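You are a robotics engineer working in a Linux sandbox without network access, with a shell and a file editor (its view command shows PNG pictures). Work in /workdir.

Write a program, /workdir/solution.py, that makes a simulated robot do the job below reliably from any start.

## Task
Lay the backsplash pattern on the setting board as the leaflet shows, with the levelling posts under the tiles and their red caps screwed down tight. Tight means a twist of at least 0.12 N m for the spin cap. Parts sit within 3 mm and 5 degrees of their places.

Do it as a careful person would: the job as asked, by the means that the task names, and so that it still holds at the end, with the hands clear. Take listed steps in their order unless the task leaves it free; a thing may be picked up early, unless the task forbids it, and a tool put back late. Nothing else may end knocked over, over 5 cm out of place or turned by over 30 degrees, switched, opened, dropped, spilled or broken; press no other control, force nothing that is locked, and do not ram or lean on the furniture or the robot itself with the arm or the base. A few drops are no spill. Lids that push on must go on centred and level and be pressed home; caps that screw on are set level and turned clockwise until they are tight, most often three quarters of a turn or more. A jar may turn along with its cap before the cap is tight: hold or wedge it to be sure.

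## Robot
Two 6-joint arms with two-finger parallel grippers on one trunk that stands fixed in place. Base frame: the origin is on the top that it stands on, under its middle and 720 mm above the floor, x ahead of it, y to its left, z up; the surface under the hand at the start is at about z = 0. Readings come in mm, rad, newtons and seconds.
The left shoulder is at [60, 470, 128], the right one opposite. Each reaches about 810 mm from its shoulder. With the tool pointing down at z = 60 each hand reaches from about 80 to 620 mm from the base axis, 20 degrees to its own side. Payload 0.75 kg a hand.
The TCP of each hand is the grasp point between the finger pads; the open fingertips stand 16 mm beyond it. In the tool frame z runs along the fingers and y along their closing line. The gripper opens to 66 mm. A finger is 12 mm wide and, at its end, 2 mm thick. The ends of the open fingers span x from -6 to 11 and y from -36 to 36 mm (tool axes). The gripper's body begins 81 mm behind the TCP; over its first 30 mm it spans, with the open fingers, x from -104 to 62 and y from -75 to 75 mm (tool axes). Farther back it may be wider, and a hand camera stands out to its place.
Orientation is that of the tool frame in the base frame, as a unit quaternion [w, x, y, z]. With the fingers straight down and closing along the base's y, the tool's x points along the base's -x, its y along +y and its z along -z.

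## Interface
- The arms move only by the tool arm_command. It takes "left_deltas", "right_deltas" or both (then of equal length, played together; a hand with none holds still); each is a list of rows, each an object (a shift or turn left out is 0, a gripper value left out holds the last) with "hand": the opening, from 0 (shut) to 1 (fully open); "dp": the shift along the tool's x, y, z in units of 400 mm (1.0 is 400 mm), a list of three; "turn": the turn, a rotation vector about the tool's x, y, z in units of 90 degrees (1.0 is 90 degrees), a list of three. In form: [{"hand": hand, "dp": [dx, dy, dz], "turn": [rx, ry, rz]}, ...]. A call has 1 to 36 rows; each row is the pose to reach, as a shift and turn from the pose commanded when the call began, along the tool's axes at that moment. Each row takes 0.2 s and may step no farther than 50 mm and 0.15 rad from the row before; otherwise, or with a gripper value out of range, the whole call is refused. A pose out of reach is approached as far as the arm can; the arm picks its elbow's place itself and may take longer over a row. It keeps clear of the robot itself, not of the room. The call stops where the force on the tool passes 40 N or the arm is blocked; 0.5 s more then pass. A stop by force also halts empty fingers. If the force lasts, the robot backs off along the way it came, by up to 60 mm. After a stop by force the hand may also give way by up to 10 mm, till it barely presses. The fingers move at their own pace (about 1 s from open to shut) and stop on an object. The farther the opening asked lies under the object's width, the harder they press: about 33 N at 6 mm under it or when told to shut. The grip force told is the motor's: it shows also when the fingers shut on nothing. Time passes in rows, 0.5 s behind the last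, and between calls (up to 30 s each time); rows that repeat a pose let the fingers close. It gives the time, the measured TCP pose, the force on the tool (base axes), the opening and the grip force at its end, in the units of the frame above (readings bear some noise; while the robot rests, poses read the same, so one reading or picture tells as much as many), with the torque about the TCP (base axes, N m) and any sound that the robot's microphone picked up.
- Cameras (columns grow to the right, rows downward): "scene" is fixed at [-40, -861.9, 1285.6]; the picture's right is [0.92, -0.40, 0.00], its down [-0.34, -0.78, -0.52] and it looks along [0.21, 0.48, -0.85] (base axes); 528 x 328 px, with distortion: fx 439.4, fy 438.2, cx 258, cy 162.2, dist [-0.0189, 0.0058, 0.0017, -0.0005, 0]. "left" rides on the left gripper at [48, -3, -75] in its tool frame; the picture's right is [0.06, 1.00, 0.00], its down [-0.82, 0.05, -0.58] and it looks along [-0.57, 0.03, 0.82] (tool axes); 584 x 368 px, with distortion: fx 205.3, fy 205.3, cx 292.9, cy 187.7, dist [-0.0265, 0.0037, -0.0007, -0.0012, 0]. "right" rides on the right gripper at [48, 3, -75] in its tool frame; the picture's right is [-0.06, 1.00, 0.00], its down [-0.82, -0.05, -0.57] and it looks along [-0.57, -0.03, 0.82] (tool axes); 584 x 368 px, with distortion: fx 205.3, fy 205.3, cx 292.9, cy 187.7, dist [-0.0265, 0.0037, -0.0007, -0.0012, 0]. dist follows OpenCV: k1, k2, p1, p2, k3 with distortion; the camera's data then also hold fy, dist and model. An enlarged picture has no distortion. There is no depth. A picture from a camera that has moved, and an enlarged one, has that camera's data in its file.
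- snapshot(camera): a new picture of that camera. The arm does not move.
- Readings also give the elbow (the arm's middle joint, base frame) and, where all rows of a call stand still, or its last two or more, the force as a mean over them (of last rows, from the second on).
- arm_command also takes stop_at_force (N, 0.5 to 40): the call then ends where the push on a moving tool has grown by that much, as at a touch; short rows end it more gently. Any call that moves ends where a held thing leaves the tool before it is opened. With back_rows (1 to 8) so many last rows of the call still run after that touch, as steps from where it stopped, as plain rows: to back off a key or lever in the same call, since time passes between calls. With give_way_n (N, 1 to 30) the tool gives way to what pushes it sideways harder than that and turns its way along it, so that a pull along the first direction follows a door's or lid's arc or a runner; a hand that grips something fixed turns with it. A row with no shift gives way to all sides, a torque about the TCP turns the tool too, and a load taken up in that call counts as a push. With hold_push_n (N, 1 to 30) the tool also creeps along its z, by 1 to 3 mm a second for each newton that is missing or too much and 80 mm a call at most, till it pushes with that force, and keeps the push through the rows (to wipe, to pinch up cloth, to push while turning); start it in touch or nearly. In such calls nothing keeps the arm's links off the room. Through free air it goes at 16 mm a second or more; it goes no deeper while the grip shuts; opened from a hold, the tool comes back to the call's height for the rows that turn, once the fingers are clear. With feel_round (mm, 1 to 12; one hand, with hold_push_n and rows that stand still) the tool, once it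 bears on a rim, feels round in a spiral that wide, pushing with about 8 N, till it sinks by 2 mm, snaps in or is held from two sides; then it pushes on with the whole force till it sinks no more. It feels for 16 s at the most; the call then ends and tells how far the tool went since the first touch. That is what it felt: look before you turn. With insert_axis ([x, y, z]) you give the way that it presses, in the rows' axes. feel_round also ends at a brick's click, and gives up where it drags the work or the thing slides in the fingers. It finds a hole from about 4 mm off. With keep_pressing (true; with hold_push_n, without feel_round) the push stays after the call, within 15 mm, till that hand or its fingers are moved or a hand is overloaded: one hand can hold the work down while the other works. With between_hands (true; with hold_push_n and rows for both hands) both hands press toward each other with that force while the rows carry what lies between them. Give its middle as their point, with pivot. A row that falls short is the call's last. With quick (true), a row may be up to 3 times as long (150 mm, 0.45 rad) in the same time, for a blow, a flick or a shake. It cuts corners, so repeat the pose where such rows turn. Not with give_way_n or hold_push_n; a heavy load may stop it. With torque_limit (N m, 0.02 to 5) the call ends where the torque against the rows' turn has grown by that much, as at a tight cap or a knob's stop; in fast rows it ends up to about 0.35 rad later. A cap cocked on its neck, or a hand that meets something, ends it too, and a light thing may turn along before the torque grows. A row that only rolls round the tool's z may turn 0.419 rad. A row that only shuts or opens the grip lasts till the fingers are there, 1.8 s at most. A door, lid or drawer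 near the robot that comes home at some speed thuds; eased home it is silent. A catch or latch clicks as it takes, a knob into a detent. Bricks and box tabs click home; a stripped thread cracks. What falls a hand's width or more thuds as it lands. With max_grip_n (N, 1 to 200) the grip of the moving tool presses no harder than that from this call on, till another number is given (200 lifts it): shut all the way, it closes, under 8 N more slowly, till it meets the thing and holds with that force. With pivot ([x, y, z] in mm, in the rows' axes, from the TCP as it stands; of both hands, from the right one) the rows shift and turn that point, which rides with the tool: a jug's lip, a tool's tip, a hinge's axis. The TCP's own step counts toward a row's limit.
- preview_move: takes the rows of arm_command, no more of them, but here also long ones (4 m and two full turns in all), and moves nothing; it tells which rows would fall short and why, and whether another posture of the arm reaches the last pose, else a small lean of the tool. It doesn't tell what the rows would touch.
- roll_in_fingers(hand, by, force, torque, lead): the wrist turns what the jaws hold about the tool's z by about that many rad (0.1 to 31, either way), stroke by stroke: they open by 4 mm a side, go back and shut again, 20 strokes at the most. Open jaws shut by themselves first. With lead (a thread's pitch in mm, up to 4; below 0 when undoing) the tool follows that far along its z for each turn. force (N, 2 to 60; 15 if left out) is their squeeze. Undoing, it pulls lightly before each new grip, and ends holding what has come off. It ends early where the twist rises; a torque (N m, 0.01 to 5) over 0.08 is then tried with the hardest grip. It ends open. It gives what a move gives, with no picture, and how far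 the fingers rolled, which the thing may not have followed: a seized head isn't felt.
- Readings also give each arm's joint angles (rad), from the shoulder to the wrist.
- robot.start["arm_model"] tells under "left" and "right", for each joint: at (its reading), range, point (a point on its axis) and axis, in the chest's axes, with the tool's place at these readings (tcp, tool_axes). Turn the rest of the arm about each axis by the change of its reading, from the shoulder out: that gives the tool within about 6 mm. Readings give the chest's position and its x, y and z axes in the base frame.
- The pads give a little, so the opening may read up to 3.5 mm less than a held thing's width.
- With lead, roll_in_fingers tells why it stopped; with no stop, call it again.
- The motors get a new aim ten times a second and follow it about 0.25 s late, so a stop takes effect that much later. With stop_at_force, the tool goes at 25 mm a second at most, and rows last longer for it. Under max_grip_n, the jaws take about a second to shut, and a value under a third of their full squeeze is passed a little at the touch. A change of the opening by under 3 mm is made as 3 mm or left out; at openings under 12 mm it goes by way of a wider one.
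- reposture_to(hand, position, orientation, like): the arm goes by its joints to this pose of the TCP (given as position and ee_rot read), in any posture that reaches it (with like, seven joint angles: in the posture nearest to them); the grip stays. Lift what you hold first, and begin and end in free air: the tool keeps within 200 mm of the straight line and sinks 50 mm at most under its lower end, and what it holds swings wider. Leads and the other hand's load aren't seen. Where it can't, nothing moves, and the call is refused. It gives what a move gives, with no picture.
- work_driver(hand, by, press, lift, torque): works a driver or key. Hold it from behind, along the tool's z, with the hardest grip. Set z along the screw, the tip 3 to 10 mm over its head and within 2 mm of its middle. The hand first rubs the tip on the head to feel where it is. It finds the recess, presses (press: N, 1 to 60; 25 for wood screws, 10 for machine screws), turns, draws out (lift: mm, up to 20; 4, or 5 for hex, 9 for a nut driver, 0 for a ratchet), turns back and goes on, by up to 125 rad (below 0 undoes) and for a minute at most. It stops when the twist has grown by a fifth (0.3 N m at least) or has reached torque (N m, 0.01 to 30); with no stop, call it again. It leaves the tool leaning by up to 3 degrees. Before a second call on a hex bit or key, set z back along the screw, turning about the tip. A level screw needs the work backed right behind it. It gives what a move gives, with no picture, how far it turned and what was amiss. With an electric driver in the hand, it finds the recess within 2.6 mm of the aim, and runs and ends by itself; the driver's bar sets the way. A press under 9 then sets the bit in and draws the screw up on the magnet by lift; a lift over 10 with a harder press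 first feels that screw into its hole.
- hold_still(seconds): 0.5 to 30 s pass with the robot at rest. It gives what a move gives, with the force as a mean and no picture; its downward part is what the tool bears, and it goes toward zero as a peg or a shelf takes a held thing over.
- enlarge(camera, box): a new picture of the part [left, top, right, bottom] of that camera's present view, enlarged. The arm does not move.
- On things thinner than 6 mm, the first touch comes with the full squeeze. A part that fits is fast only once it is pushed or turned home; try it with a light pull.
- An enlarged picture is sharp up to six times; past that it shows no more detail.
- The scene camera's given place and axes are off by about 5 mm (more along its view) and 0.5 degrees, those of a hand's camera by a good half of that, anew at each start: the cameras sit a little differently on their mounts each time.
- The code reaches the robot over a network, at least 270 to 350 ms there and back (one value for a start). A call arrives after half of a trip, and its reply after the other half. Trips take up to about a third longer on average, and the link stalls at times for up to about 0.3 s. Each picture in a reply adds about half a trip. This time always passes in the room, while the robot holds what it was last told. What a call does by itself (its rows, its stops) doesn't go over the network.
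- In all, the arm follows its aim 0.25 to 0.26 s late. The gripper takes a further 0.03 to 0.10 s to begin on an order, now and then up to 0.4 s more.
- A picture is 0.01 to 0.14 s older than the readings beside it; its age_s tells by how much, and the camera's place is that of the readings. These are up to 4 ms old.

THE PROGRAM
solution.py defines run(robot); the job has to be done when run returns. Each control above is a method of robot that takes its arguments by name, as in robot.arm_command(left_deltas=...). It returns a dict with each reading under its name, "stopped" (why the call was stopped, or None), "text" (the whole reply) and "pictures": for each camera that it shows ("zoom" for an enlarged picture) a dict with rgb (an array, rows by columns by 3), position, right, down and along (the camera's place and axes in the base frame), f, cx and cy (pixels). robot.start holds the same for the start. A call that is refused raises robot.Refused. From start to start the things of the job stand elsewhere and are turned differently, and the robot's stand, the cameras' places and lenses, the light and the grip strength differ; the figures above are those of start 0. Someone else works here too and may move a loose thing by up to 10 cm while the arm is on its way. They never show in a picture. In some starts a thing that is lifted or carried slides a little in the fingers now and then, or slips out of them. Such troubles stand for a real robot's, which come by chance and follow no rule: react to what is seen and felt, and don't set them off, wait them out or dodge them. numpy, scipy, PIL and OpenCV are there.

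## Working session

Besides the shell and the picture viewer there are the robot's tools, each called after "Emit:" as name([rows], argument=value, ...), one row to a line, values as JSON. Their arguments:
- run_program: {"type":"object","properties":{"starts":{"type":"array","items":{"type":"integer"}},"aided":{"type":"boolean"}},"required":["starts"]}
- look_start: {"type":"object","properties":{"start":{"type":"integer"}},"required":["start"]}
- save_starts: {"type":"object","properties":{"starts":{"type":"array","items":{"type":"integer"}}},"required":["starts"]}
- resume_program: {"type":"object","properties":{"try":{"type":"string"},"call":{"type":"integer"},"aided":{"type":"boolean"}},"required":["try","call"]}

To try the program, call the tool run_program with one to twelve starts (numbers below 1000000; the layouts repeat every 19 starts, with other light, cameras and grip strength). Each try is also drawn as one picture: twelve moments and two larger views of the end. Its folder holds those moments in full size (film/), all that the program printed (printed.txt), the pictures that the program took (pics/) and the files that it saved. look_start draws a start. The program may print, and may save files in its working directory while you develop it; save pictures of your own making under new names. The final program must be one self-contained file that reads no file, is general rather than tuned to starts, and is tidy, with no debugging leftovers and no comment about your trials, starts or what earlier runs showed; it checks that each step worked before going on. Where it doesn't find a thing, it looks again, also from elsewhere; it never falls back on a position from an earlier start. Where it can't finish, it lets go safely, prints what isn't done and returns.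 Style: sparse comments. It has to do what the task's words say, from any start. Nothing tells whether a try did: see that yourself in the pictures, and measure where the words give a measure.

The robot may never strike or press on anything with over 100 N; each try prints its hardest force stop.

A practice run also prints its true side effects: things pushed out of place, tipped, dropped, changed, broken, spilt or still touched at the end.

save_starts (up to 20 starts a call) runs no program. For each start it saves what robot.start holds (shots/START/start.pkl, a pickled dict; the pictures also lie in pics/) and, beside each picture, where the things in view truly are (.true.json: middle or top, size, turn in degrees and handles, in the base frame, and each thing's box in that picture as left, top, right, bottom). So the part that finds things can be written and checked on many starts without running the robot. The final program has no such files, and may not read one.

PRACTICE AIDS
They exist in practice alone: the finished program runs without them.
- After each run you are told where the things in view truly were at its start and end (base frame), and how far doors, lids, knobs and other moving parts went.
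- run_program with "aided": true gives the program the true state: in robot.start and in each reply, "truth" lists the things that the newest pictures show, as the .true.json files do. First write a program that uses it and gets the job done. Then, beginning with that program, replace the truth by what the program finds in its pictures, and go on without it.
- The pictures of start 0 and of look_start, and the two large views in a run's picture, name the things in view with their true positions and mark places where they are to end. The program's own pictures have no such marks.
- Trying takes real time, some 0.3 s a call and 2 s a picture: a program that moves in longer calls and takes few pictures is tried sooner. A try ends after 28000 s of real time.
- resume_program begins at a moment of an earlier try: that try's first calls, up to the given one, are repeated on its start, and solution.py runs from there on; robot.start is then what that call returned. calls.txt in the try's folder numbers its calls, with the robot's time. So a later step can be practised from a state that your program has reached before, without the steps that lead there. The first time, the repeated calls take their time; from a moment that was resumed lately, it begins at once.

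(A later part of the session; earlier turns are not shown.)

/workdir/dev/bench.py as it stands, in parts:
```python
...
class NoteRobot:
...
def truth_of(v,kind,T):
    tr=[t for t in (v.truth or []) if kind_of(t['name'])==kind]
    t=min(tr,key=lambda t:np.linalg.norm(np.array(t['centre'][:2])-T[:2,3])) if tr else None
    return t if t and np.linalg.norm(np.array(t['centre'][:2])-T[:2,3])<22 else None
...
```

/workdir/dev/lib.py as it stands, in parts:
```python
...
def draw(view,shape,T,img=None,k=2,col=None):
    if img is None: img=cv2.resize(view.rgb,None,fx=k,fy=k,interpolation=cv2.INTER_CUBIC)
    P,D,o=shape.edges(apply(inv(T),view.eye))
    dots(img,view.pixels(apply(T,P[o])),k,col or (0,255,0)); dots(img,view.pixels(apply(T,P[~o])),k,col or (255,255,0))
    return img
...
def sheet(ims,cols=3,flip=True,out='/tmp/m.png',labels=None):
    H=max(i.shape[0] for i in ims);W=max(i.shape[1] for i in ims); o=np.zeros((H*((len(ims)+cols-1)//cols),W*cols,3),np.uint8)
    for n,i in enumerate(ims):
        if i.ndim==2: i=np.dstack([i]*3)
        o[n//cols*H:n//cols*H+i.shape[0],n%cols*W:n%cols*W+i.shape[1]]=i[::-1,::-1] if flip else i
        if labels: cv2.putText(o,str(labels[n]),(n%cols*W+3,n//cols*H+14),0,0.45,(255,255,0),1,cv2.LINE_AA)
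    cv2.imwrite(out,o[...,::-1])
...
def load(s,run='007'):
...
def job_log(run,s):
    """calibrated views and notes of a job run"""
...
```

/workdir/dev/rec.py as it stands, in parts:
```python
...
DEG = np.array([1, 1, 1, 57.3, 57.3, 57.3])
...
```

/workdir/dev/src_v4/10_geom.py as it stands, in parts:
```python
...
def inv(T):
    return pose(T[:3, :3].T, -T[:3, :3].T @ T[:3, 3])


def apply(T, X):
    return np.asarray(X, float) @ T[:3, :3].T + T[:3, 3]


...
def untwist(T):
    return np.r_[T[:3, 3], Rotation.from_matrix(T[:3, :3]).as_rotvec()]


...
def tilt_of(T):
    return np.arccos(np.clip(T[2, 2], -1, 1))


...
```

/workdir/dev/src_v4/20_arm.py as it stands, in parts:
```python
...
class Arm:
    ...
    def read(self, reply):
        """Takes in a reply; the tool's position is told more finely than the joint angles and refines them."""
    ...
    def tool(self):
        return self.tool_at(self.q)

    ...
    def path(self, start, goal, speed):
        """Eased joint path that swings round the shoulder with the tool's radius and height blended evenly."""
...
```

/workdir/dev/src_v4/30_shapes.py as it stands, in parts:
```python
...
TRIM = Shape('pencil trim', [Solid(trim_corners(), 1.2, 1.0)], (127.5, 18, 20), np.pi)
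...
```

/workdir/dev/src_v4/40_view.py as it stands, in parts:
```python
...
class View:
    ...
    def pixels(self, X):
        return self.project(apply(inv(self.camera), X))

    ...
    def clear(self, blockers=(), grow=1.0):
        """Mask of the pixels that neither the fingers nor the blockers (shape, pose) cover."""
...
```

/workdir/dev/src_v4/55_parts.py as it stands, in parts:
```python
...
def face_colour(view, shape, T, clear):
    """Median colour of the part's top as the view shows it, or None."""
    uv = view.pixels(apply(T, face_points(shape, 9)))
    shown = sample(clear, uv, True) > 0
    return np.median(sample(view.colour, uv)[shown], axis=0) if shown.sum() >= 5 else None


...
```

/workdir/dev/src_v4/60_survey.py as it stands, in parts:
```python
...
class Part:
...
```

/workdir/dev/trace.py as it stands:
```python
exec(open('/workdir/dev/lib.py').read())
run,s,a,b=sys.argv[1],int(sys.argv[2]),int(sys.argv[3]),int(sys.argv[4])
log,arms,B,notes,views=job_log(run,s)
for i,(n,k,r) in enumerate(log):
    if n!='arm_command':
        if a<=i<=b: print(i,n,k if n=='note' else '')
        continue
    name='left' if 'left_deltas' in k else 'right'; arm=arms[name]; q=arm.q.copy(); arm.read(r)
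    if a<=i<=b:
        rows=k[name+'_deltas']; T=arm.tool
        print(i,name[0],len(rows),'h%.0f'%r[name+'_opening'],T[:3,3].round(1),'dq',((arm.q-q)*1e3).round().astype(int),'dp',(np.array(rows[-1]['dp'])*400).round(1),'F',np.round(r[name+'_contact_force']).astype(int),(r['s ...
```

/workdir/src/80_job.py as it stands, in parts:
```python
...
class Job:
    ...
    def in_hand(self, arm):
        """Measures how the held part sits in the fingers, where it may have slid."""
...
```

```bash
cd /workdir && grep -n -A14 " trim " runs/016_start37/out.txt | cut -c1-150 | head -50; python3 dev/trace.py 016 37 196 236 | cut -c1-170
python3 - <<'E'
import re,glob,numpy as np
z=[];lat=[];tr=[]
for f in glob.glob('/workdir/runs/016_start*/out.txt'):
    kind=None
    for l in open(f):
        m=re.match(r'\d+ (\w+) \[',l)
        if m: kind=m.group(1)
        if 'tile down' in l:
            v=np.array(re.findall(r'-?\d+\.?\d*',l),float); z.append(v[2]); lat.append(np.hypot(*v[:2]))
        if 'search 9' in l and kind=='trim':
            v=np.array(re.findall(r'-?\d+\.?\d*',l),float); tr.append((v[2],v[5],v[4]))
print(len(z),np.percentile(z,[0,2,5,10,25,50,75,90,95,100]).round(1)); print(np.percentile(lat,[10,25,50,75,90,95,100]).round(1))
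print(sorted(tr))
E
```

```text
44:349 trim [583 309] left (-20, 0.0) 0 play 14 7.0 8 cost 0.8 to [417  71] True
45-  inspect share 0.82 [ 0.94 -1.2  -0.02 -0.   -0.    0.19]
46-  pick miss [-1.35 -0.03 -0.43]
47-  gripped 17.3
48-  in hand share 0.73 [ 0.53  0.13 -3.79 -0.03 -2.58  0.01] 17.3
49-  in hand share 0.69 [ 1.42  0.12 -0.31 -0.03  0.69 -0.07] 17.3
50-  in hand share 0.71 [ 0.63 -0.06 -3.45  0.01 -3.11 -0.03] 17.3
51-  tile miss [-1.31  1.01 -0.51]
52-  tile down [-2.36  2.44  0.81  0.51  0.48  0.04]
53-  search 9 2 share 0.57 [ 0.47  1.14  1.06 -0.2  -0.6  -0.4 ] z 23.1
54-  sits True
55-CHECKPOINT 4 call 210
56:413 trim [ 268 -342] right (-20, 0.0) 0 play 14 7.0 8 cost 0.0 to [418 -60] True
57-  inspect share 1.00 [-0.   -0.42 -0.05 -0.    0.01  0.19]
58-  pick miss [ 0.32  0.25 -0.14]
59-  gripped 17.3
60-  in hand share 0.89 [ 0.9   0.08 -0.5  -0.02  0.31 -0.04] 17.3
61-  in hand share 0.85 [ 0.13 -0.2  -0.13  0.04 -0.5  -0.16] 17.3
62-  in hand share 0.71 [-0.03  0.04  0.17 -0.   -0.14 -0.12] 17.3
63-  tile miss [-0.01  0.36  0.79]
64-  tile down [-0.22 -0.14  0.03 -0.07  0.22  0.11]
65-  search 9 2 share 0.89 [-0.75  0.41  0.55  0.31 -0.76 -0.31] z 22.6
66-  sits True
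67-CHECKPOINT 5 call 236
68-467 green [225 284] left (-8, 0.0) 0 play 14 7.0 8 cost 0.1 to [379  84] True
69-  inspect share 0.94 [-0.19  0.07 -0.07 -0.    0.01 -0.27]
70-  pick miss [-0.9   0.13  0.28]
196 l 16 h32 [593.3 319.3 126. ] dq [-783  -18   28   28   -9  510] dp [ -74.4 -418.3  -33.7] F [25 -6  2] 
197 l 5 h32 [599.4 314.5  72.6] dq [  13   18  145  -21 -171    2] dp [ 4.1 -0.1 74.2] F [ 2 -1  5] 
198 enlarge 
199 note inspect
200 l 6 h32 [600.2 316.3  40.7] dq [ -2  17  74  -5 -90   7] dp [ 4.8 -4.7 31.3] F [-8  2  2] 
201 l 9 h32 [602.4 315.7  20.4] dq [  0  30  11   0 -39   5] dp [ 0.3  0.4 20.6] F [3 0 5] 
202 l 1 h17 [602.  315.5  19.6] dq [-2  0  2  8 -1 -5] dp [0. 0. 0.] F [-12   3   4] 
203 l 6 h17 [600.  316.3  22.3] dq [ 0 -3 -3 -1 17  0] dp [  1.2   3.9 -24.9] F [ 7 -2 -8] 
204 l 7 h17 [602.7 315.7  65.7] dq [   0   -8 -131    0  136    1] dp [ -0.3   4.  -45.2] F [ 7 -2 -7] 
205 enlarge 
206 note hand
207 l 6 h17 [590.7 320.5 135.2] dq [ -3 -81 -80   0 148  -5] dp [-10.5  -4.3 -64.2] F [ 0  1 -6] 
208 l 15 h17 [418.   90.1 126.2] dq [ 554 -144  292  -44 -107 1705] dp [-262.9  127.3   21.6] F [ 18 -19   1] 
209 l 5 h17 [416.   89.4  94.3] dq [   1   -1  108    7 -113   11] dp [ 1.3  0.8 43.4] F [-4  3 -1] 
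210 enlarge 
211 note hand
212 l 7 h17 [417.   89.1  68.1] dq [  -7    4   80   16 -105  -16] dp [ 2.1  1.9 30.7] F [ 3 -2  3] 
213 enlarge 
214 note hand
215 l 2 h17 [412.9  87.2  64.3] dq [ 16  11  -7 -21  13  23] dp [-4.9 -3.5  1.9] F [-12  12  -2] 
216 l 2 h17 [416.   89.5  60.8] dq [  0  18 -20 -20  18   5] dp [3.1 3.6 4.6] F [-12  13  -2] 
217 l 2 h17 [417.5  89.7  61.7] dq [  0  11 -22  -5  21   0] dp [ 0.4  1.4 -1.9] F [-12  13  -2] 
218 l 4 h17 [417.6  89.7  60. ] dq [ 0  4 -2  0  0  0] dp [1.  0.2 2. ] F [-2  2  1] 
219 l 2 h17 [417.6  89.7  59.9] dq [0 0 0 0 0 0] dp [ 0.4 -1.  -2.4] F [ 3 -3  0] 
220 l 2 h17 [417.6  89.9  59.8] dq [0 0 0 0 0 0] dp [ 0.1 -0.4 -1.1] F [ 2 -3  0] 
221 l 5 h17 [416.2  89.1  55.7] dq [ -1   1  12  10 -15  -3] dp [-0.2 -0.8 10.5] F [ 0 -2  4] 
222 l 2 h17 [416.1  91.2  55.4] dq [-1  3 -3 -5 12  0] dp [ 1.7  1.  -3.7] F [-12  11  -3] 
223 l 2 h17 [417.9  89.9  56.5] dq [ 0  1 -5 -2 -5  0] dp [-2.7  2.  -1.6] F [-4  4  0] 
224 l 2 h17 [417.8  89.6  56.5] dq [ 0  0  1  2 -1  5] dp [-0.5 -0.8  0.7] F [-9 10 -1] 
225 l 2 h17 [418.1  89.1  56.2] dq [ 0  1 -1  0 -2  0] dp [ 0.8 -0.3  0.3] F [-1  0  1] 
226 l 6 h17 [419.2  87.7  49.9] dq [  0   6   9   0 -23  -2] dp [-0.5  0.1 10.9] F [ 4 -5  5] 
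227 l 1 h20 [419.1  87.9  49.5] dq [0 0 1 0 0 0] dp [0. 0. 0.] F [-2  2  1] 
228 l 6 h20 [419.1  88.7  57.1] dq [ -2  -1 -24   3  34  -2] dp [ -1.6   1.2 -24.5] F [ 0  0 -5] 
229 l 6 h20 [418.8  89.   94.6] dq [  0 -26 -79   0 104  -7] dp [  0.5  -1.  -40.4] F [ 3 -3 -7] 
230 l 1 h65 [420.3  89.3  98.6] dq [ 0 -4 -5 -7  3 -1] dp [0. 0. 0.] F [ 0  0 -6] 
231 enlarge 
232 l 25 h65 [416.7  72.3  90.4] dq [   5   -3   30   58  -85 2445] dp [-16.8  -3.6   9. ] F [ 2 -1 -4] 
233 enlarge 
234 note search
235 note state
236 l 25 h65 [256.9 558.8 239.7] dq [-1283 -1143   987    33   163 -2461] dp [-288.6  407.4 -173.3] F [7 2 3] 
136 [-3.5 -3.1 -2.7 -2.  -1.1 -0.1  0.3  0.7  0.9  1.8]
[0.3 0.4 0.6 1.  1.5 1.8 3.4]
[(np.float64(0.57), np.float64(1.06), np.float64(1.14)), (np.float64(0.63), np.float64(2.01), np.float64(0.31)), (np.float64(0.75), np.float64(0.27), np.float64(0.39)), (np.float64(0.77), np.float64(-0.24), np.float64(1.14)), (np.float64(0.78), np.float64(0.07), np.float64(-0.36)), (np.float64(0.79), np.float64(-0.14), np.float64(0.65)), (np.float64(0.79), np.float64(2.92), np.float64(1.07)), (np.float64(0.8), np.float64(-0.21), np.float64(0.43)), (np.float64(0.8), np.float64(0.31), np.float64(0.72)), (np.float64(0.81), np.float64(-0.13), np.float64(-0.63)), (np.float64(0.81), np.float64(0.36), np.float64(-0.63)), (np.float64(0.81), np.float64(0.64), np.float64(0.38)), (np.float64(0.82), np.float64(0.21), np.float64(0.04)), (np.float64(0.84), np.float64(-0.59), np.float64(0.22)), (np.float64(0.84), np.float64(0.07), np.float64(-0.69)), (np.float64(0.84), np.float64(0.2), np.float64(-0.17)), (np.float64(0.84), np.float64(0.35), np.float64(0.33)), (np.float64(0.88), np.float64(0.12), np.float64(-0.75)), (np.float64(0.89), np.float64(0.55), np.float64(0.41)), (np.float64(0.92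), np.float64(0.29), np.float64(0.21)), (np.float64(0.95), np.float64(0.31), np.float64(0.36)), (np.float64(0.96), np.float64(0.13), np.float64(-0.7)), (np.float64(0.96), np.float64(0.48), np.float64(0.54)), (np.float64(0.96), np.float64(0.71), np.float64(0.58)), (np.float64(0.97), np.float64(-0.06), np.float64(1.0)), (np.float64(1.0), np.float64(0.35), np.float64(0.62))]
```

```bash
cd /workdir && cat dev/lib.py dev/b_hand.py dev/b_search.py dev/odd.py dev/track.py dev/b_plan.py | cut -c1-260
```

```text
import glob,pickle,sys,time,json,os
exec(''.join(open(f).read() for f in sorted(glob.glob('/workdir/src/*.py'))))
np.set_printoptions(precision=2,suppress=True,linewidth=220)
class FakeRobot:
    def __init__(s,start): s.start=start
def views_of(log):
    """rebuild the arms and the views of a log (uncalibrated)"""
    rb=FakeRobot(log[0][2]); arms={n:Arm(rb,n) for n in SIDE}; out=[]; truth={}
    for i,(name,k,r) in enumerate(log):
        if name=='note': out.append((i,k,r)); continue
        if 'left_joint angles' in r:
            for a in arms.values(): a.read(r)
        if name in('snapshot','enlarge') and k['camera'] in arms:
            a=arms[k['camera']]; p=r['pictures']['zoom' if name=='enlarge' else a.name]
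            v=View(p,a); v.index=i; v.zoom=name=='enlarge'; v.truth=r.get('truth'); out.append((i,'view',v))
    return arms,out
def draw(view,shape,T,img=None,k=2,col=None):
    if img is None: img=cv2.resize(view.rgb,None,fx=k,fy=k,interpolation=cv2.INTER_CUBIC)
    P,D,o=shape.edges(apply(inv(T),view.eye))
    dots(img,view.pixels(apply(T,P[o])),k,col or (0,255,0)); dots(img,view.pixels(apply(T,P[~o])),k,col or (255,255,0))
    return img
def dots(img,uv,k=1,col=(0,255,0),r=12):
    for u in uv:
        if np.abs(u).max()<5000: cv2.circle(img,(int(round(((u[0]+.5)*k-.5)*16)),int(round(((u[1]+.5)*k-.5)*16))),r,col,-1,cv2.LINE_AA,4)
    return img
def sheet(ims,cols=3,flip=True,out='/tmp/m.png',labels=None):
    H=max(i.shape[0] for i in ims);W=max(i.shape[1] for i in ims); o=np.zeros((H*((len(ims)+cols-1)//cols),W*cols,3),np.uint8)
    for n,i in enumerate(ims):
        if i.ndim==2: i=np.dstack([i]*3)
        o[n//cols*H:n//cols*H+i.shape[0],n%cols*W:n%cols*W+i.shape[1]]=i[::-1,::-1] if flip else i
        if labels: cv2.putText(o,str(labels[n]),(n%cols*W+3,n//cols*H+14),0,0.45,(255,255,0),1,cv2.LINE_AA)
    cv2.imwrite(out,o[...,::-1])
def shape_of(name): return POST if 'post' in name else CAP if 'cap' in name else TRIM if 'trim' in name else SQUARE if 'square' in name else LONG
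def true_pose(t): return flat(t['centre'][0],t['centre'][1],t['foot_top_z'][0],np.radians(t['yaw']))
def load(s,run='007'):
    arms,ev=views_of(pickle.load(open(f'/workdir/runs/{run}_start{s}/log.pkl','rb')))
    B,c=pickle.load(open('/tmp/calib.pkl','rb'))[s]
    for n,a in arms.items():
        a.offset,a.mount=c[n][:2]
        if len(c[n])>2: a.base=c[n][2]
    out={}
    for (i,k,r),(j,k2,v) in zip(ev,ev[1:]):
        if k2=='view' and k!='view': v.locate(); v.note=r; out.setdefault(k,[]).append(v)
    out['truth']=[r[0] for i,k,r in ev if k=='truth'][0]
    return arms,B,out
def kind_of(n): return 'post' if 'post' in n else 'cap' if 'cap' in n else 'trim' if 'trim' in n else n.split()[0]
def job_log(run,s):
    """calibrated views and notes of a job run"""
    log=pickle.load(open(f'/workdir/runs/{run}_start{s}/log.pkl','rb')); arms,ev=views_of(log)
    st=[r[0] for i,k,r in ev if k=='state'][0]
    for n,a in arms.items(): a.base,a.offset,a.mount=st['arms'][n][:3]
    last=None; notes=[]
    for i,k,r in ev:
        if k=='view': r.locate(); last=r
        else: notes.append((i,k,r,last))
    return log,arms,st['board'],notes,[r for i,k,r in ev if k=='view']
def recal(log,arms,notes,views):
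    """calibrate anew from the log's first views (for logs made with an older calibration)"""
    first=[i for i,k,r,v in notes if k=='state'][0]; Bs={}
    for n,a in arms.items():
        S=[x for x in map(Sighting,[v for v in views if v.arm is a and v.index<first][:8]) if x.good]; Bs[n]=calibrate(a,S)
    B=flat(*np.mean([T[:2,3] for T in Bs.values()],0),BED_HEIGHT,np.mean([yaw_of(T) for T in Bs.values()]))
    for n,a in arms.items(): a.base=B@inv(Bs[n])
    for v in views: v.locate()
    return B
DEG=np.array([1,1,1,57.3,57.3,57.3])
exec(open('/workdir/dev/bench.py').read())
if os.environ.get('PRE'): exec(os.environ['PRE'])
import collections
run=sys.argv[1]; st=collections.defaultdict(list); t0=time.time(); only=os.environ.get('ONLY')
for s in map(int,sys.argv[2:]):
    log,arms,B,notes,views=job_log(run,s); j=Job.__new__(Job); j.robot=NoteRobot(); part=None
    for i,k,r,v in notes:
        if k=='inspect': part=Part(r[0],r[1]); part.colour=face_colour(v,part.shape,r[1],v.clear())
        if k=='hand' and (not only or r[0] in only):
            if part.held is None: part.held=first=r[3]
            v.holding=True; close_up=lambda *a: v; a=v.arm; a.load=part; a.q=v.q; before=part.held
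            j.in_hand(a); sh=j.robot.last[3]; t=truth_of(v,r[0],v.tool@part.held); d=untwist(inv(before)@part.held)*DEG
            dz=np.nan if t is None else apply(v.tool@part.held,[0,0,part.shape.size[2]/2])[2]-t['centre'][2]
            st[part.shape.name].append((sh,dz))
            if np.abs(d[:3]).max()>2 or abs(d[4])>2.5 or sh<0.6 or abs(dz)>2.8: print(s,i,r[0],'%.2f'%sh,d,'dz %.1f'%dz,'tilt %.1f'%np.degrees(tilt_of(v.tool@part.held)),t and t['tilt'])
for k,v in st.items(): v=np.array(v); print(k,len(v),'share min/mean %.2f %.2f'%(v[:,0].min(),v[:,0].mean()),'dz %.2f+-%.2f'%(np.nanmean(v[:,1]),np.nanstd(v[:,1])))
print('time %.0f'%(time.time()-t0))
exec(open('/workdir/dev/bench.py').read())
if os.environ.get('PRE'): exec(os.environ['PRE'])
import collections
run=sys.argv[1]; st=collections.defaultdict(list); t0=time.time()
for s in map(int,sys.argv[2:]):
  for i,j,part,vs,guess,radius,span,place,T,share,t in searches(run,s):
    ok=j.search(part,vs,guess,radius,span,place); F,sh=j.robot.last[2:4]; part.pose=F
    if t is None: continue
    dz=apply(F,[0,0,part.shape.size[2]/2])[2]-t['centre'][2]; tilt=np.degrees(tilt_of(F))
    true_sits=abs(t['centre'][2]-place[2,3]-part.shape.size[2]/2)<(0.9 if part.shape is not CAP else 8) and t['tilt']<2
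    st[part.shape.name].append((sh,dz,tilt-t['tilt']))
    if (part.sits_at(place)!=true_sits and radius<20) or not ok or abs(dz)>1.3 or abs(tilt-t['tilt'])>1.5: print(s,i,part.kind,radius,'%.2f'%sh,untwist(inv(guess)@F)*DEG,'sits',part.sits_at(place),'truth',t['centre'][2],t['tilt'])
for k,v in st.items(): v=np.array(v); print(k,len(v),'share min/mean %.2f %.2f'%(v[:,0].min(),v[:,0].mean()),'dz %.2f+-%.2f'%(v[:,1].mean(),v[:,1].std()),'tilt mean %.2f max %.2f'%(np.abs(v[:,2]).mean(),np.abs(v[:,2]).max()))
print('time %.0f'%(time.time()-t0))
import sys,re,glob
import numpy as np
def nums(s): return [float(x) for x in re.findall(r'-?\d+\.?\d*',s)]
run=sys.argv[1]; sel=sys.argv[2:]
for f in sorted(glob.glob(f'/workdir/runs/{run}_start*/out.txt'),key=lambda f:int(re.findall(r'start(\d+)',f)[0])):
    s=re.findall(r'start(\d+)',f)[0]
    if sel and s not in sel: continue
    print('=====',s,'layout',int(s)%19); head=None; n=0; cp=''
    for l in open(f).read().split('\n'):
        odd=False; t=l.strip()
        if not t: continue
        if t.startswith('CHECKPOINT'): cp=t[11:]; continue
        if re.match(r'\d+ ',l): head=re.sub(r'np.float64|play |cost ','',l); n+=1; odd=nums(l.split('cost')[1])[0]>6; 
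        elif t.startswith('inspect'): v=nums(t); odd=v[0]<0.72 or max(map(abs,v[1:3]))>2.2
        elif t.startswith('pick miss'): v=nums(t); odd=max(map(abs,v[:2]))>2.3 or abs(v[2])>1.8
        elif t.startswith('in hand'): v=nums(t); odd=v[0]<0.66 or max(map(abs,v[1:4]))>2.5 or abs(v[5])>3
        elif t.startswith('post miss'): v=nums(t); odd=v[0]==5 and max(map(abs,v[1:3]))>0.7
        elif t.startswith('post down'): odd=nums(t)[2]<-1.6
        elif t.startswith('tile miss'): odd=max(map(abs,nums(t)[:2]))>1.2
        elif t.startswith('tile down'): odd=nums(t)[2]<-2.4
        elif t.startswith('gripped'): odd=min(abs(nums(t)[0]+0.7-w) for w in (3.7,18,26.4,48))>1.5
        elif t.startswith('cap down'): odd=nums(t)[2]<-8
        elif t.startswith('search'): v=nums(t); odd=v[0]!=9 or v[2]<0.72 or max(map(abs,v[3:5]))>1.6
        elif t.startswith('sits'): odd='False' in t
        elif t.startswith(('creep','stroke')): odd=False
        elif t.startswith('calibrated'): odd=' 8 ' not in t
        elif t.startswith('stock'): odd=not t.startswith('stock None 17'); l=l[:60]
        else: odd=True
        if odd:
            if head: print(f'[{cp}]',head); head=None
            if not re.match(r'\d+ ',l): print(re.sub(r' +',' ',l)[:170])
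    print('picks',n,'end',cp)
"""track.py RUN START x y [r]: true poses of the things near a place, whenever they change"""
import pickle,sys,numpy as np
run,s,x,y=sys.argv[1],sys.argv[2],float(sys.argv[3]),float(sys.argv[4]); r=float(sys.argv[5]) if len(sys.argv)>5 else 20
log=pickle.load(open(f'/workdir/runs/{run}_start{s}/log.pkl','rb')); last={}
for i,(n,k,rep) in enumerate(log):
    if n=='note' or not rep.get('truth'): continue
    for t in rep['truth']:
        if np.hypot(t['centre'][0]-x,t['centre'][1]-y)<r and t['centre'][2]<56:
            v=(t['centre'],t['yaw'],t['tilt'])
            if last.get(t['name'])!=v: print(i,t['name'],*v); last[t['name']]=v
"""plans the whole job offline on the layouts' true places"""
exec(open('/workdir/dev/lib.py').read())
def say(*a): pass
def world(s):
    things={}
    for f in glob.glob(f'/workdir/shots/{s}/pics/*.true.json'):
        for t in json.load(open(f))['things']: things[(t['name'],tuple(t['centre']))]=t
    return list(things.values())
def make(s):
    start=pickle.load(open(f'/workdir/shots/{s}/start.pkl','rb'))
    j=Job(FakeRobot(start)); tt=world(s)
    sts=sorted(glob.glob(f'/workdir/runs/01[34]_start{s}/state0.pkl'))
    if sts:
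        st=pickle.load(open(sts[-1],'rb')); j.board=st['board']
        for a in j.arms: a.base,a.offset,a.mount,a.told_mount,a.lag=st['arms'][a.name]
        j.loose=[Part(*p) for p in st['loose']]
    else:
        j.board=max((seek_board(a.wide) for a in j.arms),key=lambda f:f[1])[0]
    for t in tt:
        k=kind_of(t['name'])
        if k in KINDS and not any(p.covers(t['centre'][:2]) for p in j.loose):
            j.loose.append(Part(k,true_pose(t)))
    return j
def simulate(j,verbose=True):
    out=[]
    for n in range(17):
        kind,place=PATTERN[n][0],j.place(n)
        if not any(p.kind==kind for p in j.loose): out.append(f'{kind}:none'); continue
        for leg in range(4):
            t=time.time(); plan=j.plan(kind,place)
            if plan is None: out.append(f'{kind}:NOPLAN{[p.at.astype(int).tolist() for p in j.loose if p.kind==kind]}'); break
            part,take,give,direct=plan
            if take.cost>5 or not direct or time.time()-t>8: out.append(f'{kind}{part.at.astype(int).tolist()} {take.arm.name[0]} {take.way[1:]} r{take.roll} c{take.cost:.1f} room{foot_room(take.arm,take.arm.joints(take.pose@take.tool)):.0f} {"" if direct else
            part.pose=give.pose
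            if direct: j.loose.remove(part); j.laid[n]=part; break
    return out
if __name__=='__main__':
    for s in map(int,sys.argv[1:]):
        j=make(s); n=len(j.loose); print(s,n,'|'.join(simulate(j)),flush=True)
```

```bash
cd /workdir && cat dev/show_note.py dev/bench.py | cut -c1-220; cat > /tmp/v.py <<'E'
exec(open('/workdir/dev/lib.py').read())
ims=[]
for s,idx in ((37,(206,214)),(21,(259,))):
    log,arms,B,notes,views=job_log('016',s)
    for i,k,r,v in notes:
        if i in idx:
            im=draw(v,TRIM,r[1],k=2); im0=cv2.resize(v.rgb,None,fx=2,fy=2,interpolation=cv2.INTER_CUBIC)
            print(im.shape, apply(inv(r[1]),v.eye))
            h=im.shape[0]; ims+=[im0,im]
sheet(ims,6,False)
E
python3 /tmp/v.py
```

```text
exec(open('/workdir/dev/lib.py').read())
# show_note.py run start what:kind[:filter] ... -> sheet of the views behind the notes
run,s=sys.argv[1:3]; log,arms,B,notes,views=job_log(run,int(s)); ims=[];lab=[]
if len(sys.argv)==3:
    print(' '.join(f'{i}:{k[0]}{r[0][:2]}' for i,k,r,v in notes if k!='state')); sys.exit()
for i,k,r,v in notes:
    if str(i) in sys.argv[3:]:
        shape=KINDS[r[0]]; vs=[w for w in views if w.index<i][-(r[6] if k=='search' else 1):]
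        for w in vs:
            w.holding=k=='hand'; ims.append(draw(w,shape,r[1],k=1)); lab.append(f'{i} {k} {r[2]:.2f}')
        tr=[t for t in (v.truth or []) if kind_of(t['name'])==r[0]]
        t=min(tr,key=lambda t:np.linalg.norm(np.array(t['centre'][:2])-r[1][:2,3])) if tr else None
        print(i,k,r[0],'est',apply(r[1],[0,0,shape.size[2]/2]),'yaw %.1f tilt %.1f'%(np.degrees(yaw_of(r[1])),np.degrees(tilt_of(r[1]))),'truth',t and {q:t[q] for q in t if q not in('name','box','size','boxes')})
sheet(ims,2,labels=lab)
"""replays the search / in-hand / inspect fits of logged runs with the present sources"""
exec(open('/workdir/dev/lib.py').read())
def say(*a): pass
def job_state(j): return None
class NoteRobot:
    def note(s,*a): s.last=a
def fake_job(arms,st):
    j=Job.__new__(Job); j.robot=NoteRobot(); j.arms=[arms['right'],arms['left']]; j.board=st['board']
    j.loose=[Part(*p) for p in st['loose']]; j.laid=dict(enumerate(Part(*p) for p in st['laid'])); return j
def truth_of(v,kind,T):
    tr=[t for t in (v.truth or []) if kind_of(t['name'])==kind]
    t=min(tr,key=lambda t:np.linalg.norm(np.array(t['centre'][:2])-T[:2,3])) if tr else None
    return t if t and np.linalg.norm(np.array(t['centre'][:2])-T[:2,3])<22 else None
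def searches(run,s):
    log,arms,B,notes,views=job_log(run,s)
    for i,k,r,v in notes:
        if k=='search':
            kind,T,share,guess,radius,span,n,colour,st=r[:9]; j=fake_job(arms,st); vs=[w for w in views if w.index<i][-n:]
            near=[p for p in j.loose if p.kind==kind and np.linalg.norm(p.at-guess[:2,3])<12 and radius<20]
            part=near[0] if near else Part(kind,guess); part.colour=colour
            place=min([B@seat(*p) for p in PATTERN if p[0]==kind],key=lambda P:np.linalg.norm(P[:2,3]-guess[:2,3]))
            yield i,j,part,vs,guess,radius,span,place,T,share,truth_of(v,kind,T)
(744, 1168, 3) [-66.62  -2.07 106.99]
(744, 1168, 3) [-63.88  -2.28 113.57]
(744, 1168, 3) [-67.28   4.99  98.79]
```

View /tmp/m.png

```text
read_image /tmp/m.png failed: ret.returncode=1, ret.stderr=b'convert: the picture is 7008x744 pixels; each side may be at most 4096\n'
```

```bash
cd /workdir && cat > /tmp/v.py <<'E'
exec(open('/workdir/dev/lib.py').read())
ims=[]
for s,idx in ((37,(206,214)),(21,(259,))):
    log,arms,B,notes,views=job_log('016',s)
    for i,k,r,v in notes:
        if i in idx:
            im=draw(v,TRIM,r[1],k=3); im0=cv2.resize(v.rgb,None,fx=3,fy=3,interpolation=cv2.INTER_CUBIC)
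            u=v.pixels(apply(r[1],[[-63,0,15]]))[0]*3; a,b=int(u[0]),int(u[1])
            ims+=[x[max(b-170,0):b+110,max(a-130,0):a+130] for x in (im0,im)]
sheet(ims,6,False)
E
python3 /tmp/v.py
```

```text
(no output)
```

View /tmp/m.png

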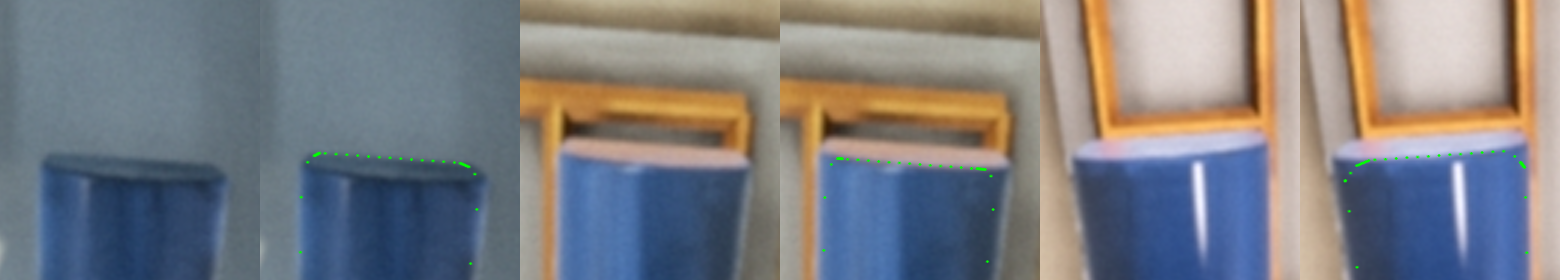

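```bash
cd /workdir && cat > dev/b_trim.py <<'E'
"""in-hand fits of the trims, cached views"""
exec(open('/workdir/dev/bench.py').read())
cache='/tmp/trimcases.pkl'
if not os.path.exists(cache):
    cases=[]
    for d in sorted(glob.glob('/workdir/runs/01[346]_start*')):
        run,s=os.path.basename(d).split('_start'); log,arms,B,notes,views=job_log(run,int(s))
        for a in arms.values(): a.robot=None; a.reply=None
        for i,k,r,v in notes:
            if k=='inspect' and r[0]=='trim': cases.append([f'{run}/{s}',r[1],face_colour(v,TRIM,r[1],v.clear()),[]])
            if k=='hand' and r[0]=='trim': cases[-1][3].append((i,v,r[3],truth_of(v,'trim',r[1])))
    pickle.dump(cases,open(cache,'wb'))
cases=pickle.load(open(cache,'rb'))
if os.environ.get('PRE'): exec(os.environ['PRE'])
j=Job.__new__(Job); j.robot=NoteRobot(); st=[]
for name,T,colour,seq in cases:
    part=Part('trim',T); part.colour=colour
    for i,v,held,t in seq:
        if part.held is None: part.held=first=held
        v.holding=True; close_up=lambda *a: v; a=v.arm; a.load=part; a.q=v.q
        j.in_hand(a); sh=j.robot.last[3]; W=v.tool@part.held
        if t is None: continue
        dz=apply(W,[0,0,10])[2]-t['centre'][2]; dt=np.degrees(tilt_of(W))-t['tilt']; slid=apply(v.tool@first,[0,0,10])[2]-t['centre'][2]
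        st.append((sh,dz,dt,slid))
        if (abs(dz)>2.5 or abs(dt)>2.2 or slid>2.8) and not os.environ.get('Q'): print(name,i,'%.2f'%sh,untwist(inv(first)@part.held)*DEG,'dz %.1f dtilt %.1f true slide %.1f tilt %.1f'%(dz,dt,slid,t['tilt']))
st=np.array(st); print(len(st),'share %.2f'%st[:,0].mean(),'dz %.2f+-%.2f'%(st[:,1].mean(),st[:,1].std()),'tilt rms %.2f'%np.sqrt((st[:,2]**2).mean()),'bad',((abs(st[:,1])>2.5)|(abs(st[:,2])>2.2)).sum())
E
time python3 dev/b_trim.py; Q=1 PRE='TRIM.solids=[Solid(trim_corners(),1.2,0.55)]' python3 dev/b_trim.py
```

```text
013/14 244 0.88 [ 1.6   0.3  -3.97 -0.05  1.09 -0.17] dz -2.8 dtilt -0.8 true slide 1.2 tilt 3.0
013/14 247 0.84 [ 1.55 -0.01 -3.75  0.    1.15 -0.05] dz -2.6 dtilt -0.7 true slide 1.2 tilt 1.0
013/3 301 0.72 [-0.66  0.23 -0.03 -0.05  0.01  0.16] dz -2.7 dtilt 0.7 true slide -2.6 tilt 2.0
014/11 298 0.79 [ 2.06  0.12 -3.63 -0.02 -2.43 -0.21] dz -3.4 dtilt 2.7 true slide 0.2 tilt 0.0
014/11 301 0.77 [ 2.07 -0.02 -3.5   0.01 -2.52 -0.26] dz -3.9 dtilt -2.8 true slide -0.3 tilt 3.0
014/13 262 0.93 [ 1.58 -0.09 -3.48  0.02 -2.44  0.  ] dz -3.9 dtilt 2.3 true slide -0.4 tilt 0.0
014/13 265 0.72 [ 1.57 -0.04 -3.18  0.01 -2.67  0.08] dz -2.6 dtilt -2.5 true slide 0.6 tilt 3.0
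014/13 268 0.72 [ 1.61  0.17 -3.01 -0.03 -2.86  0.08] dz -2.7 dtilt -2.6 true slide 0.3 tilt 3.0
014/4 348 0.81 [ 1.63 -0.48 -0.31  0.09  1.59  0.01] dz 0.3 dtilt 9.8 true slide 0.6 tilt 0.0
014/4 351 0.82 [ 1.83 -0.35 -0.7   0.05  1.48  0.1 ] dz 0.5 dtilt -8.5 true slide 1.1 tilt 9.0
014/4 354 0.76 [ 1.83 -0.6  -0.74  0.11  1.52  0.03] dz 0.7 dtilt -8.6 true slide 1.4 tilt 9.0
014/4 389 0.79 [ 0.2  -0.11 -0.19  0.02 -0.06 -0.01] dz 0.3 dtilt 5.0 true slide 0.5 tilt 4.0
014/4 392 0.85 [ 1.71 -0.16 -0.52  0.03  0.46 -0.04] dz 0.0 dtilt -4.7 true slide 0.5 tilt 5.0
014/4 395 0.78 [ 1.79  0.01 -0.6   0.    0.32 -0.13] dz 0.4 dtilt -4.8 true slide 1.0 tilt 5.0
014/5 265 0.75 [ 0.64 -0.06 -3.1   0.01 -1.61 -0.33] dz -3.4 dtilt -1.0 true slide -0.3 tilt 2.0
014/5 268 0.78 [ 0.66 -0.11 -2.81  0.02 -2.42 -0.48] dz -3.0 dtilt 0.2 true slide -0.2 tilt 1.0
014/5 271 0.73 [ 0.68 -0.05 -2.83  0.01 -2.55 -0.52] dz -3.2 dtilt -1.3 true slide -0.4 tilt 2.0
014/5 323 0.84 [ 1.96  0.02 -4.58 -0.   -2.98 -0.01] dz -5.3 dtilt 2.8 true slide -0.7 tilt 0.0
014/5 328 0.78 [ 2.05  0.06 -4.28 -0.01 -3.09  0.04] dz -4.1 dtilt -2.8 true slide 0.3 tilt 3.0
014/5 331 0.54 [ 2.05  0.06 -4.28 -0.01 -3.09  0.04] dz -3.7 dtilt -2.8 true slide 0.7 tilt 3.0
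014/5 364 0.73 [-0.86 -0.19  3.18  0.04  5.49 -0.08] dz 4.8 dtilt 9.2 true slide 1.7 tilt 2.0
014/5 368 0.59 [ 0.16 -0.18  3.    0.05  5.99 -0.08] dz 4.1 dtilt -12.4 true slide 1.0 tilt 13.0
014/5 371 0.52 [ 0.55 -0.07 -5.88  0.03  5.94 -0.13] dz -4.2 dtilt -12.4 true slide 1.5 tilt 13.0
014/5 396 0.58 [-0.1   0.11 -0.08 -0.02  0.21  0.12] dz 1.8 dtilt 10.1 true slide 1.9 tilt 0.0
014/5 400 0.50 [ 0.92  0.28 -7.34 -0.05  0.12  0.17] dz -5.2 dtilt -6.8 true slide 2.1 tilt 7.0
014/5 403 0.68 [-0.08  0.42 -2.75 -0.07 -0.68 -0.06] dz 0.1 dtilt -6.1 true slide 2.9 tilt 7.0
014/7 272 0.88 [ 0.31  0.42 -0.21 -0.08  0.58  0.21] dz -0.0 dtilt 9.7 true slide 0.1 tilt 0.0
014/7 275 0.92 [ 0.26  0.4  -0.29 -0.08  0.46  0.09] dz 0.1 dtilt -8.2 true slide 0.4 tilt 9.0
014/7 278 0.81 [ 0.21  0.26 -0.39 -0.05  0.41  0.07] dz 0.4 dtilt -9.5 true slide 0.8 tilt 10.0
014/7 333 0.87 [ 0.26 -0.35 -0.5   0.07  1.02  0.06] dz 0.5 dtilt 10.0 true slide 0.9 tilt 0.0
014/7 336 0.92 [-0.05 -0.33 -0.71  0.06  0.55 -0.05] dz 0.1 dtilt -8.3 true slide 0.8 tilt 9.0
014/7 339 0.84 [-0.06 -0.47 -0.73  0.09  0.56 -0.06] dz 0.4 dtilt -8.6 true slide 1.1 tilt 9.0
014/8 285 0.76 [ 0.04  0.08 -0.62 -0.03  0.93  0.19] dz -0.0 dtilt 5.2 true slide 0.6 tilt 6.0
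014/8 288 0.72 [ 0.05  0.01 -0.62 -0.01  1.02  0.06] dz -1.0 dtilt -4.4 true slide -0.4 tilt 5.0
014/8 291 0.75 [ 0.13  0.13 -0.7  -0.05  0.69  0.15] dz -0.1 dtilt -4.7 true slide 0.6 tilt 5.0
014/8 325 0.85 [ 1.32 -0.27 -2.88  0.06 -1.09  0.04] dz -2.5 dtilt 4.9 true slide 0.3 tilt 6.0
014/8 328 0.77 [ 1.31 -0.24 -2.59  0.05 -1.08  0.19] dz -2.4 dtilt -3.3 true slide 0.2 tilt 4.0
014/8 331 0.82 [ 1.29 -0.36 -2.51  0.09 -1.22  0.06] dz -2.1 dtilt -4.8 true slide 0.5 tilt 5.0
014/8 371 0.76 [ 0.2  -0.18  0.31  0.03 -0.41 -0.14] dz -1.9 dtilt -3.0 true slide -2.1 tilt 14.0
014/8 375 0.88 [ 0.48 -0.33  0.69  0.06 -0.73 -0.2 ] dz -1.7 dtilt -2.8 true slide -2.4 tilt 3.0
014/8 408 0.77 [ 0.36  0.02 -0.03 -0.01 -0.14  0.19] dz 0.1 dtilt 7.9 true slide 0.2 tilt 3.0
014/8 412 0.87 [ 0.97  0.11 -0.32 -0.02 -0.18  0.12] dz -0.6 dtilt -7.8 true slide -0.2 tilt 8.0
014/8 415 0.81 [ 0.34  0.28 -0.26 -0.05 -0.44  0.06] dz -0.1 dtilt -8.5 true slide 0.1 tilt 9.0
014/8 449 0.75 [ 0.45 -0.15 -0.29  0.03  0.75  0.2 ] dz 0.7 dtilt 5.6 true slide 1.0 tilt 5.0
014/8 453 0.80 [ 1.24  0.19 -0.88 -0.03  1.54  0.22] dz -0.1 dtilt -5.5 true slide 0.8 tilt 6.0
014/8 456 0.78 [ 1.38  0.27 -1.07 -0.04  1.28  0.33] dz 0.6 dtilt -4.7 true slide 1.6 tilt 5.0
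014/8 485 0.88 [-0.32 -0.13  0.02  0.03  0.06 -0.25] dz -0.2 dtilt 6.4 true slide -0.2 tilt 4.0
014/8 489 0.78 [ 3.73 -0.15 -2.03  0.04  0.1  -0.32] dz -1.9 dtilt -6.8 true slide 0.2 tilt 7.0
014/8 492 0.68 [ 3.79  0.09 -1.84 -0.    0.2  -0.33] dz -2.4 dtilt -6.5 true slide -0.5 tilt 7.0
014/8 522 0.70 [-0.11 -0.02 -0.19  0.    0.47  0.03] dz -0.0 dtilt 6.4 true slide 0.1 tilt 2.0
014/8 525 0.80 [-0.12 -0.09 -0.1   0.02  0.55  0.13] dz 0.4 dtilt -7.2 true slide 0.5 tilt 8.0
014/8 528 0.78 [-0.15 -0.39  0.08  0.08  0.6   0.06] dz 1.1 dtilt -7.8 true slide 1.0 tilt 8.0
016/21 259 0.82 [ 1.95 -0.31 -6.01  0.06 -0.31 -0.2 ] dz -5.1 dtilt -2.5 true slide 0.9 tilt 3.0
016/21 262 0.76 [ 1.94 -0.4  -5.93  0.08 -0.2  -0.17] dz -5.3 dtilt -2.7 true slide 0.6 tilt 3.0
016/21 276 0.71 [ 1.89 -0.49 -5.88  0.09 -0.16 -0.25] dz -5.5 dtilt -2.2 true slide 0.4 tilt 3.0
016/21 309 0.71 [ 1.   -0.01 -3.97  0.    0.46 -0.2 ] dz -1.0 dtilt -1.6 true slide 3.0 tilt 2.0
016/21 312 0.83 [ 0.2   0.13 -3.9  -0.02  0.32 -0.15] dz -1.0 dtilt -1.8 true slide 2.9 tilt 2.0
016/31 275 0.79 [ 1.13 -0.54 -0.7   0.1   1.2  -0.03] dz -1.5 dtilt -7.3 true slide -0.8 tilt 11.0
016/31 278 0.84 [ 1.29 -0.5  -1.19  0.1   1.52 -0.01] dz -0.4 dtilt -7.5 true slide 0.8 tilt 8.0
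016/31 281 0.75 [ 1.28 -0.48 -1.36  0.1   1.54  0.03] dz -0.1 dtilt -6.9 true slide 1.2 tilt 7.0
016/31 289 0.79 [ 1.42 -0.35 -1.53  0.07  2.63 -0.14] dz -0.1 dtilt -4.5 true slide 1.4 tilt 6.0
016/37 206 0.73 [ 0.53  0.13 -3.79 -0.03 -2.58  0.01] dz -3.5 dtilt 2.9 true slide 0.3 tilt 0.0
016/37 211 0.69 [ 1.96  0.25 -4.04 -0.05 -1.89 -0.07] dz -3.3 dtilt -2.1 true slide 0.8 tilt 3.0
016/37 214 0.71 [ 2.7   0.19 -7.47 -0.04 -5.   -0.09] dz -6.4 dtilt 2.7 true slide 1.1 tilt 1.0
245 share 0.82 dz -0.64+-1.33 tilt rms 3.15 bad 62
245 share 0.70 dz -1.18+-1.62 tilt rms 2.89 bad 79
real	1m31.901s
user	1m28.245s
sys	0m3.540s
```

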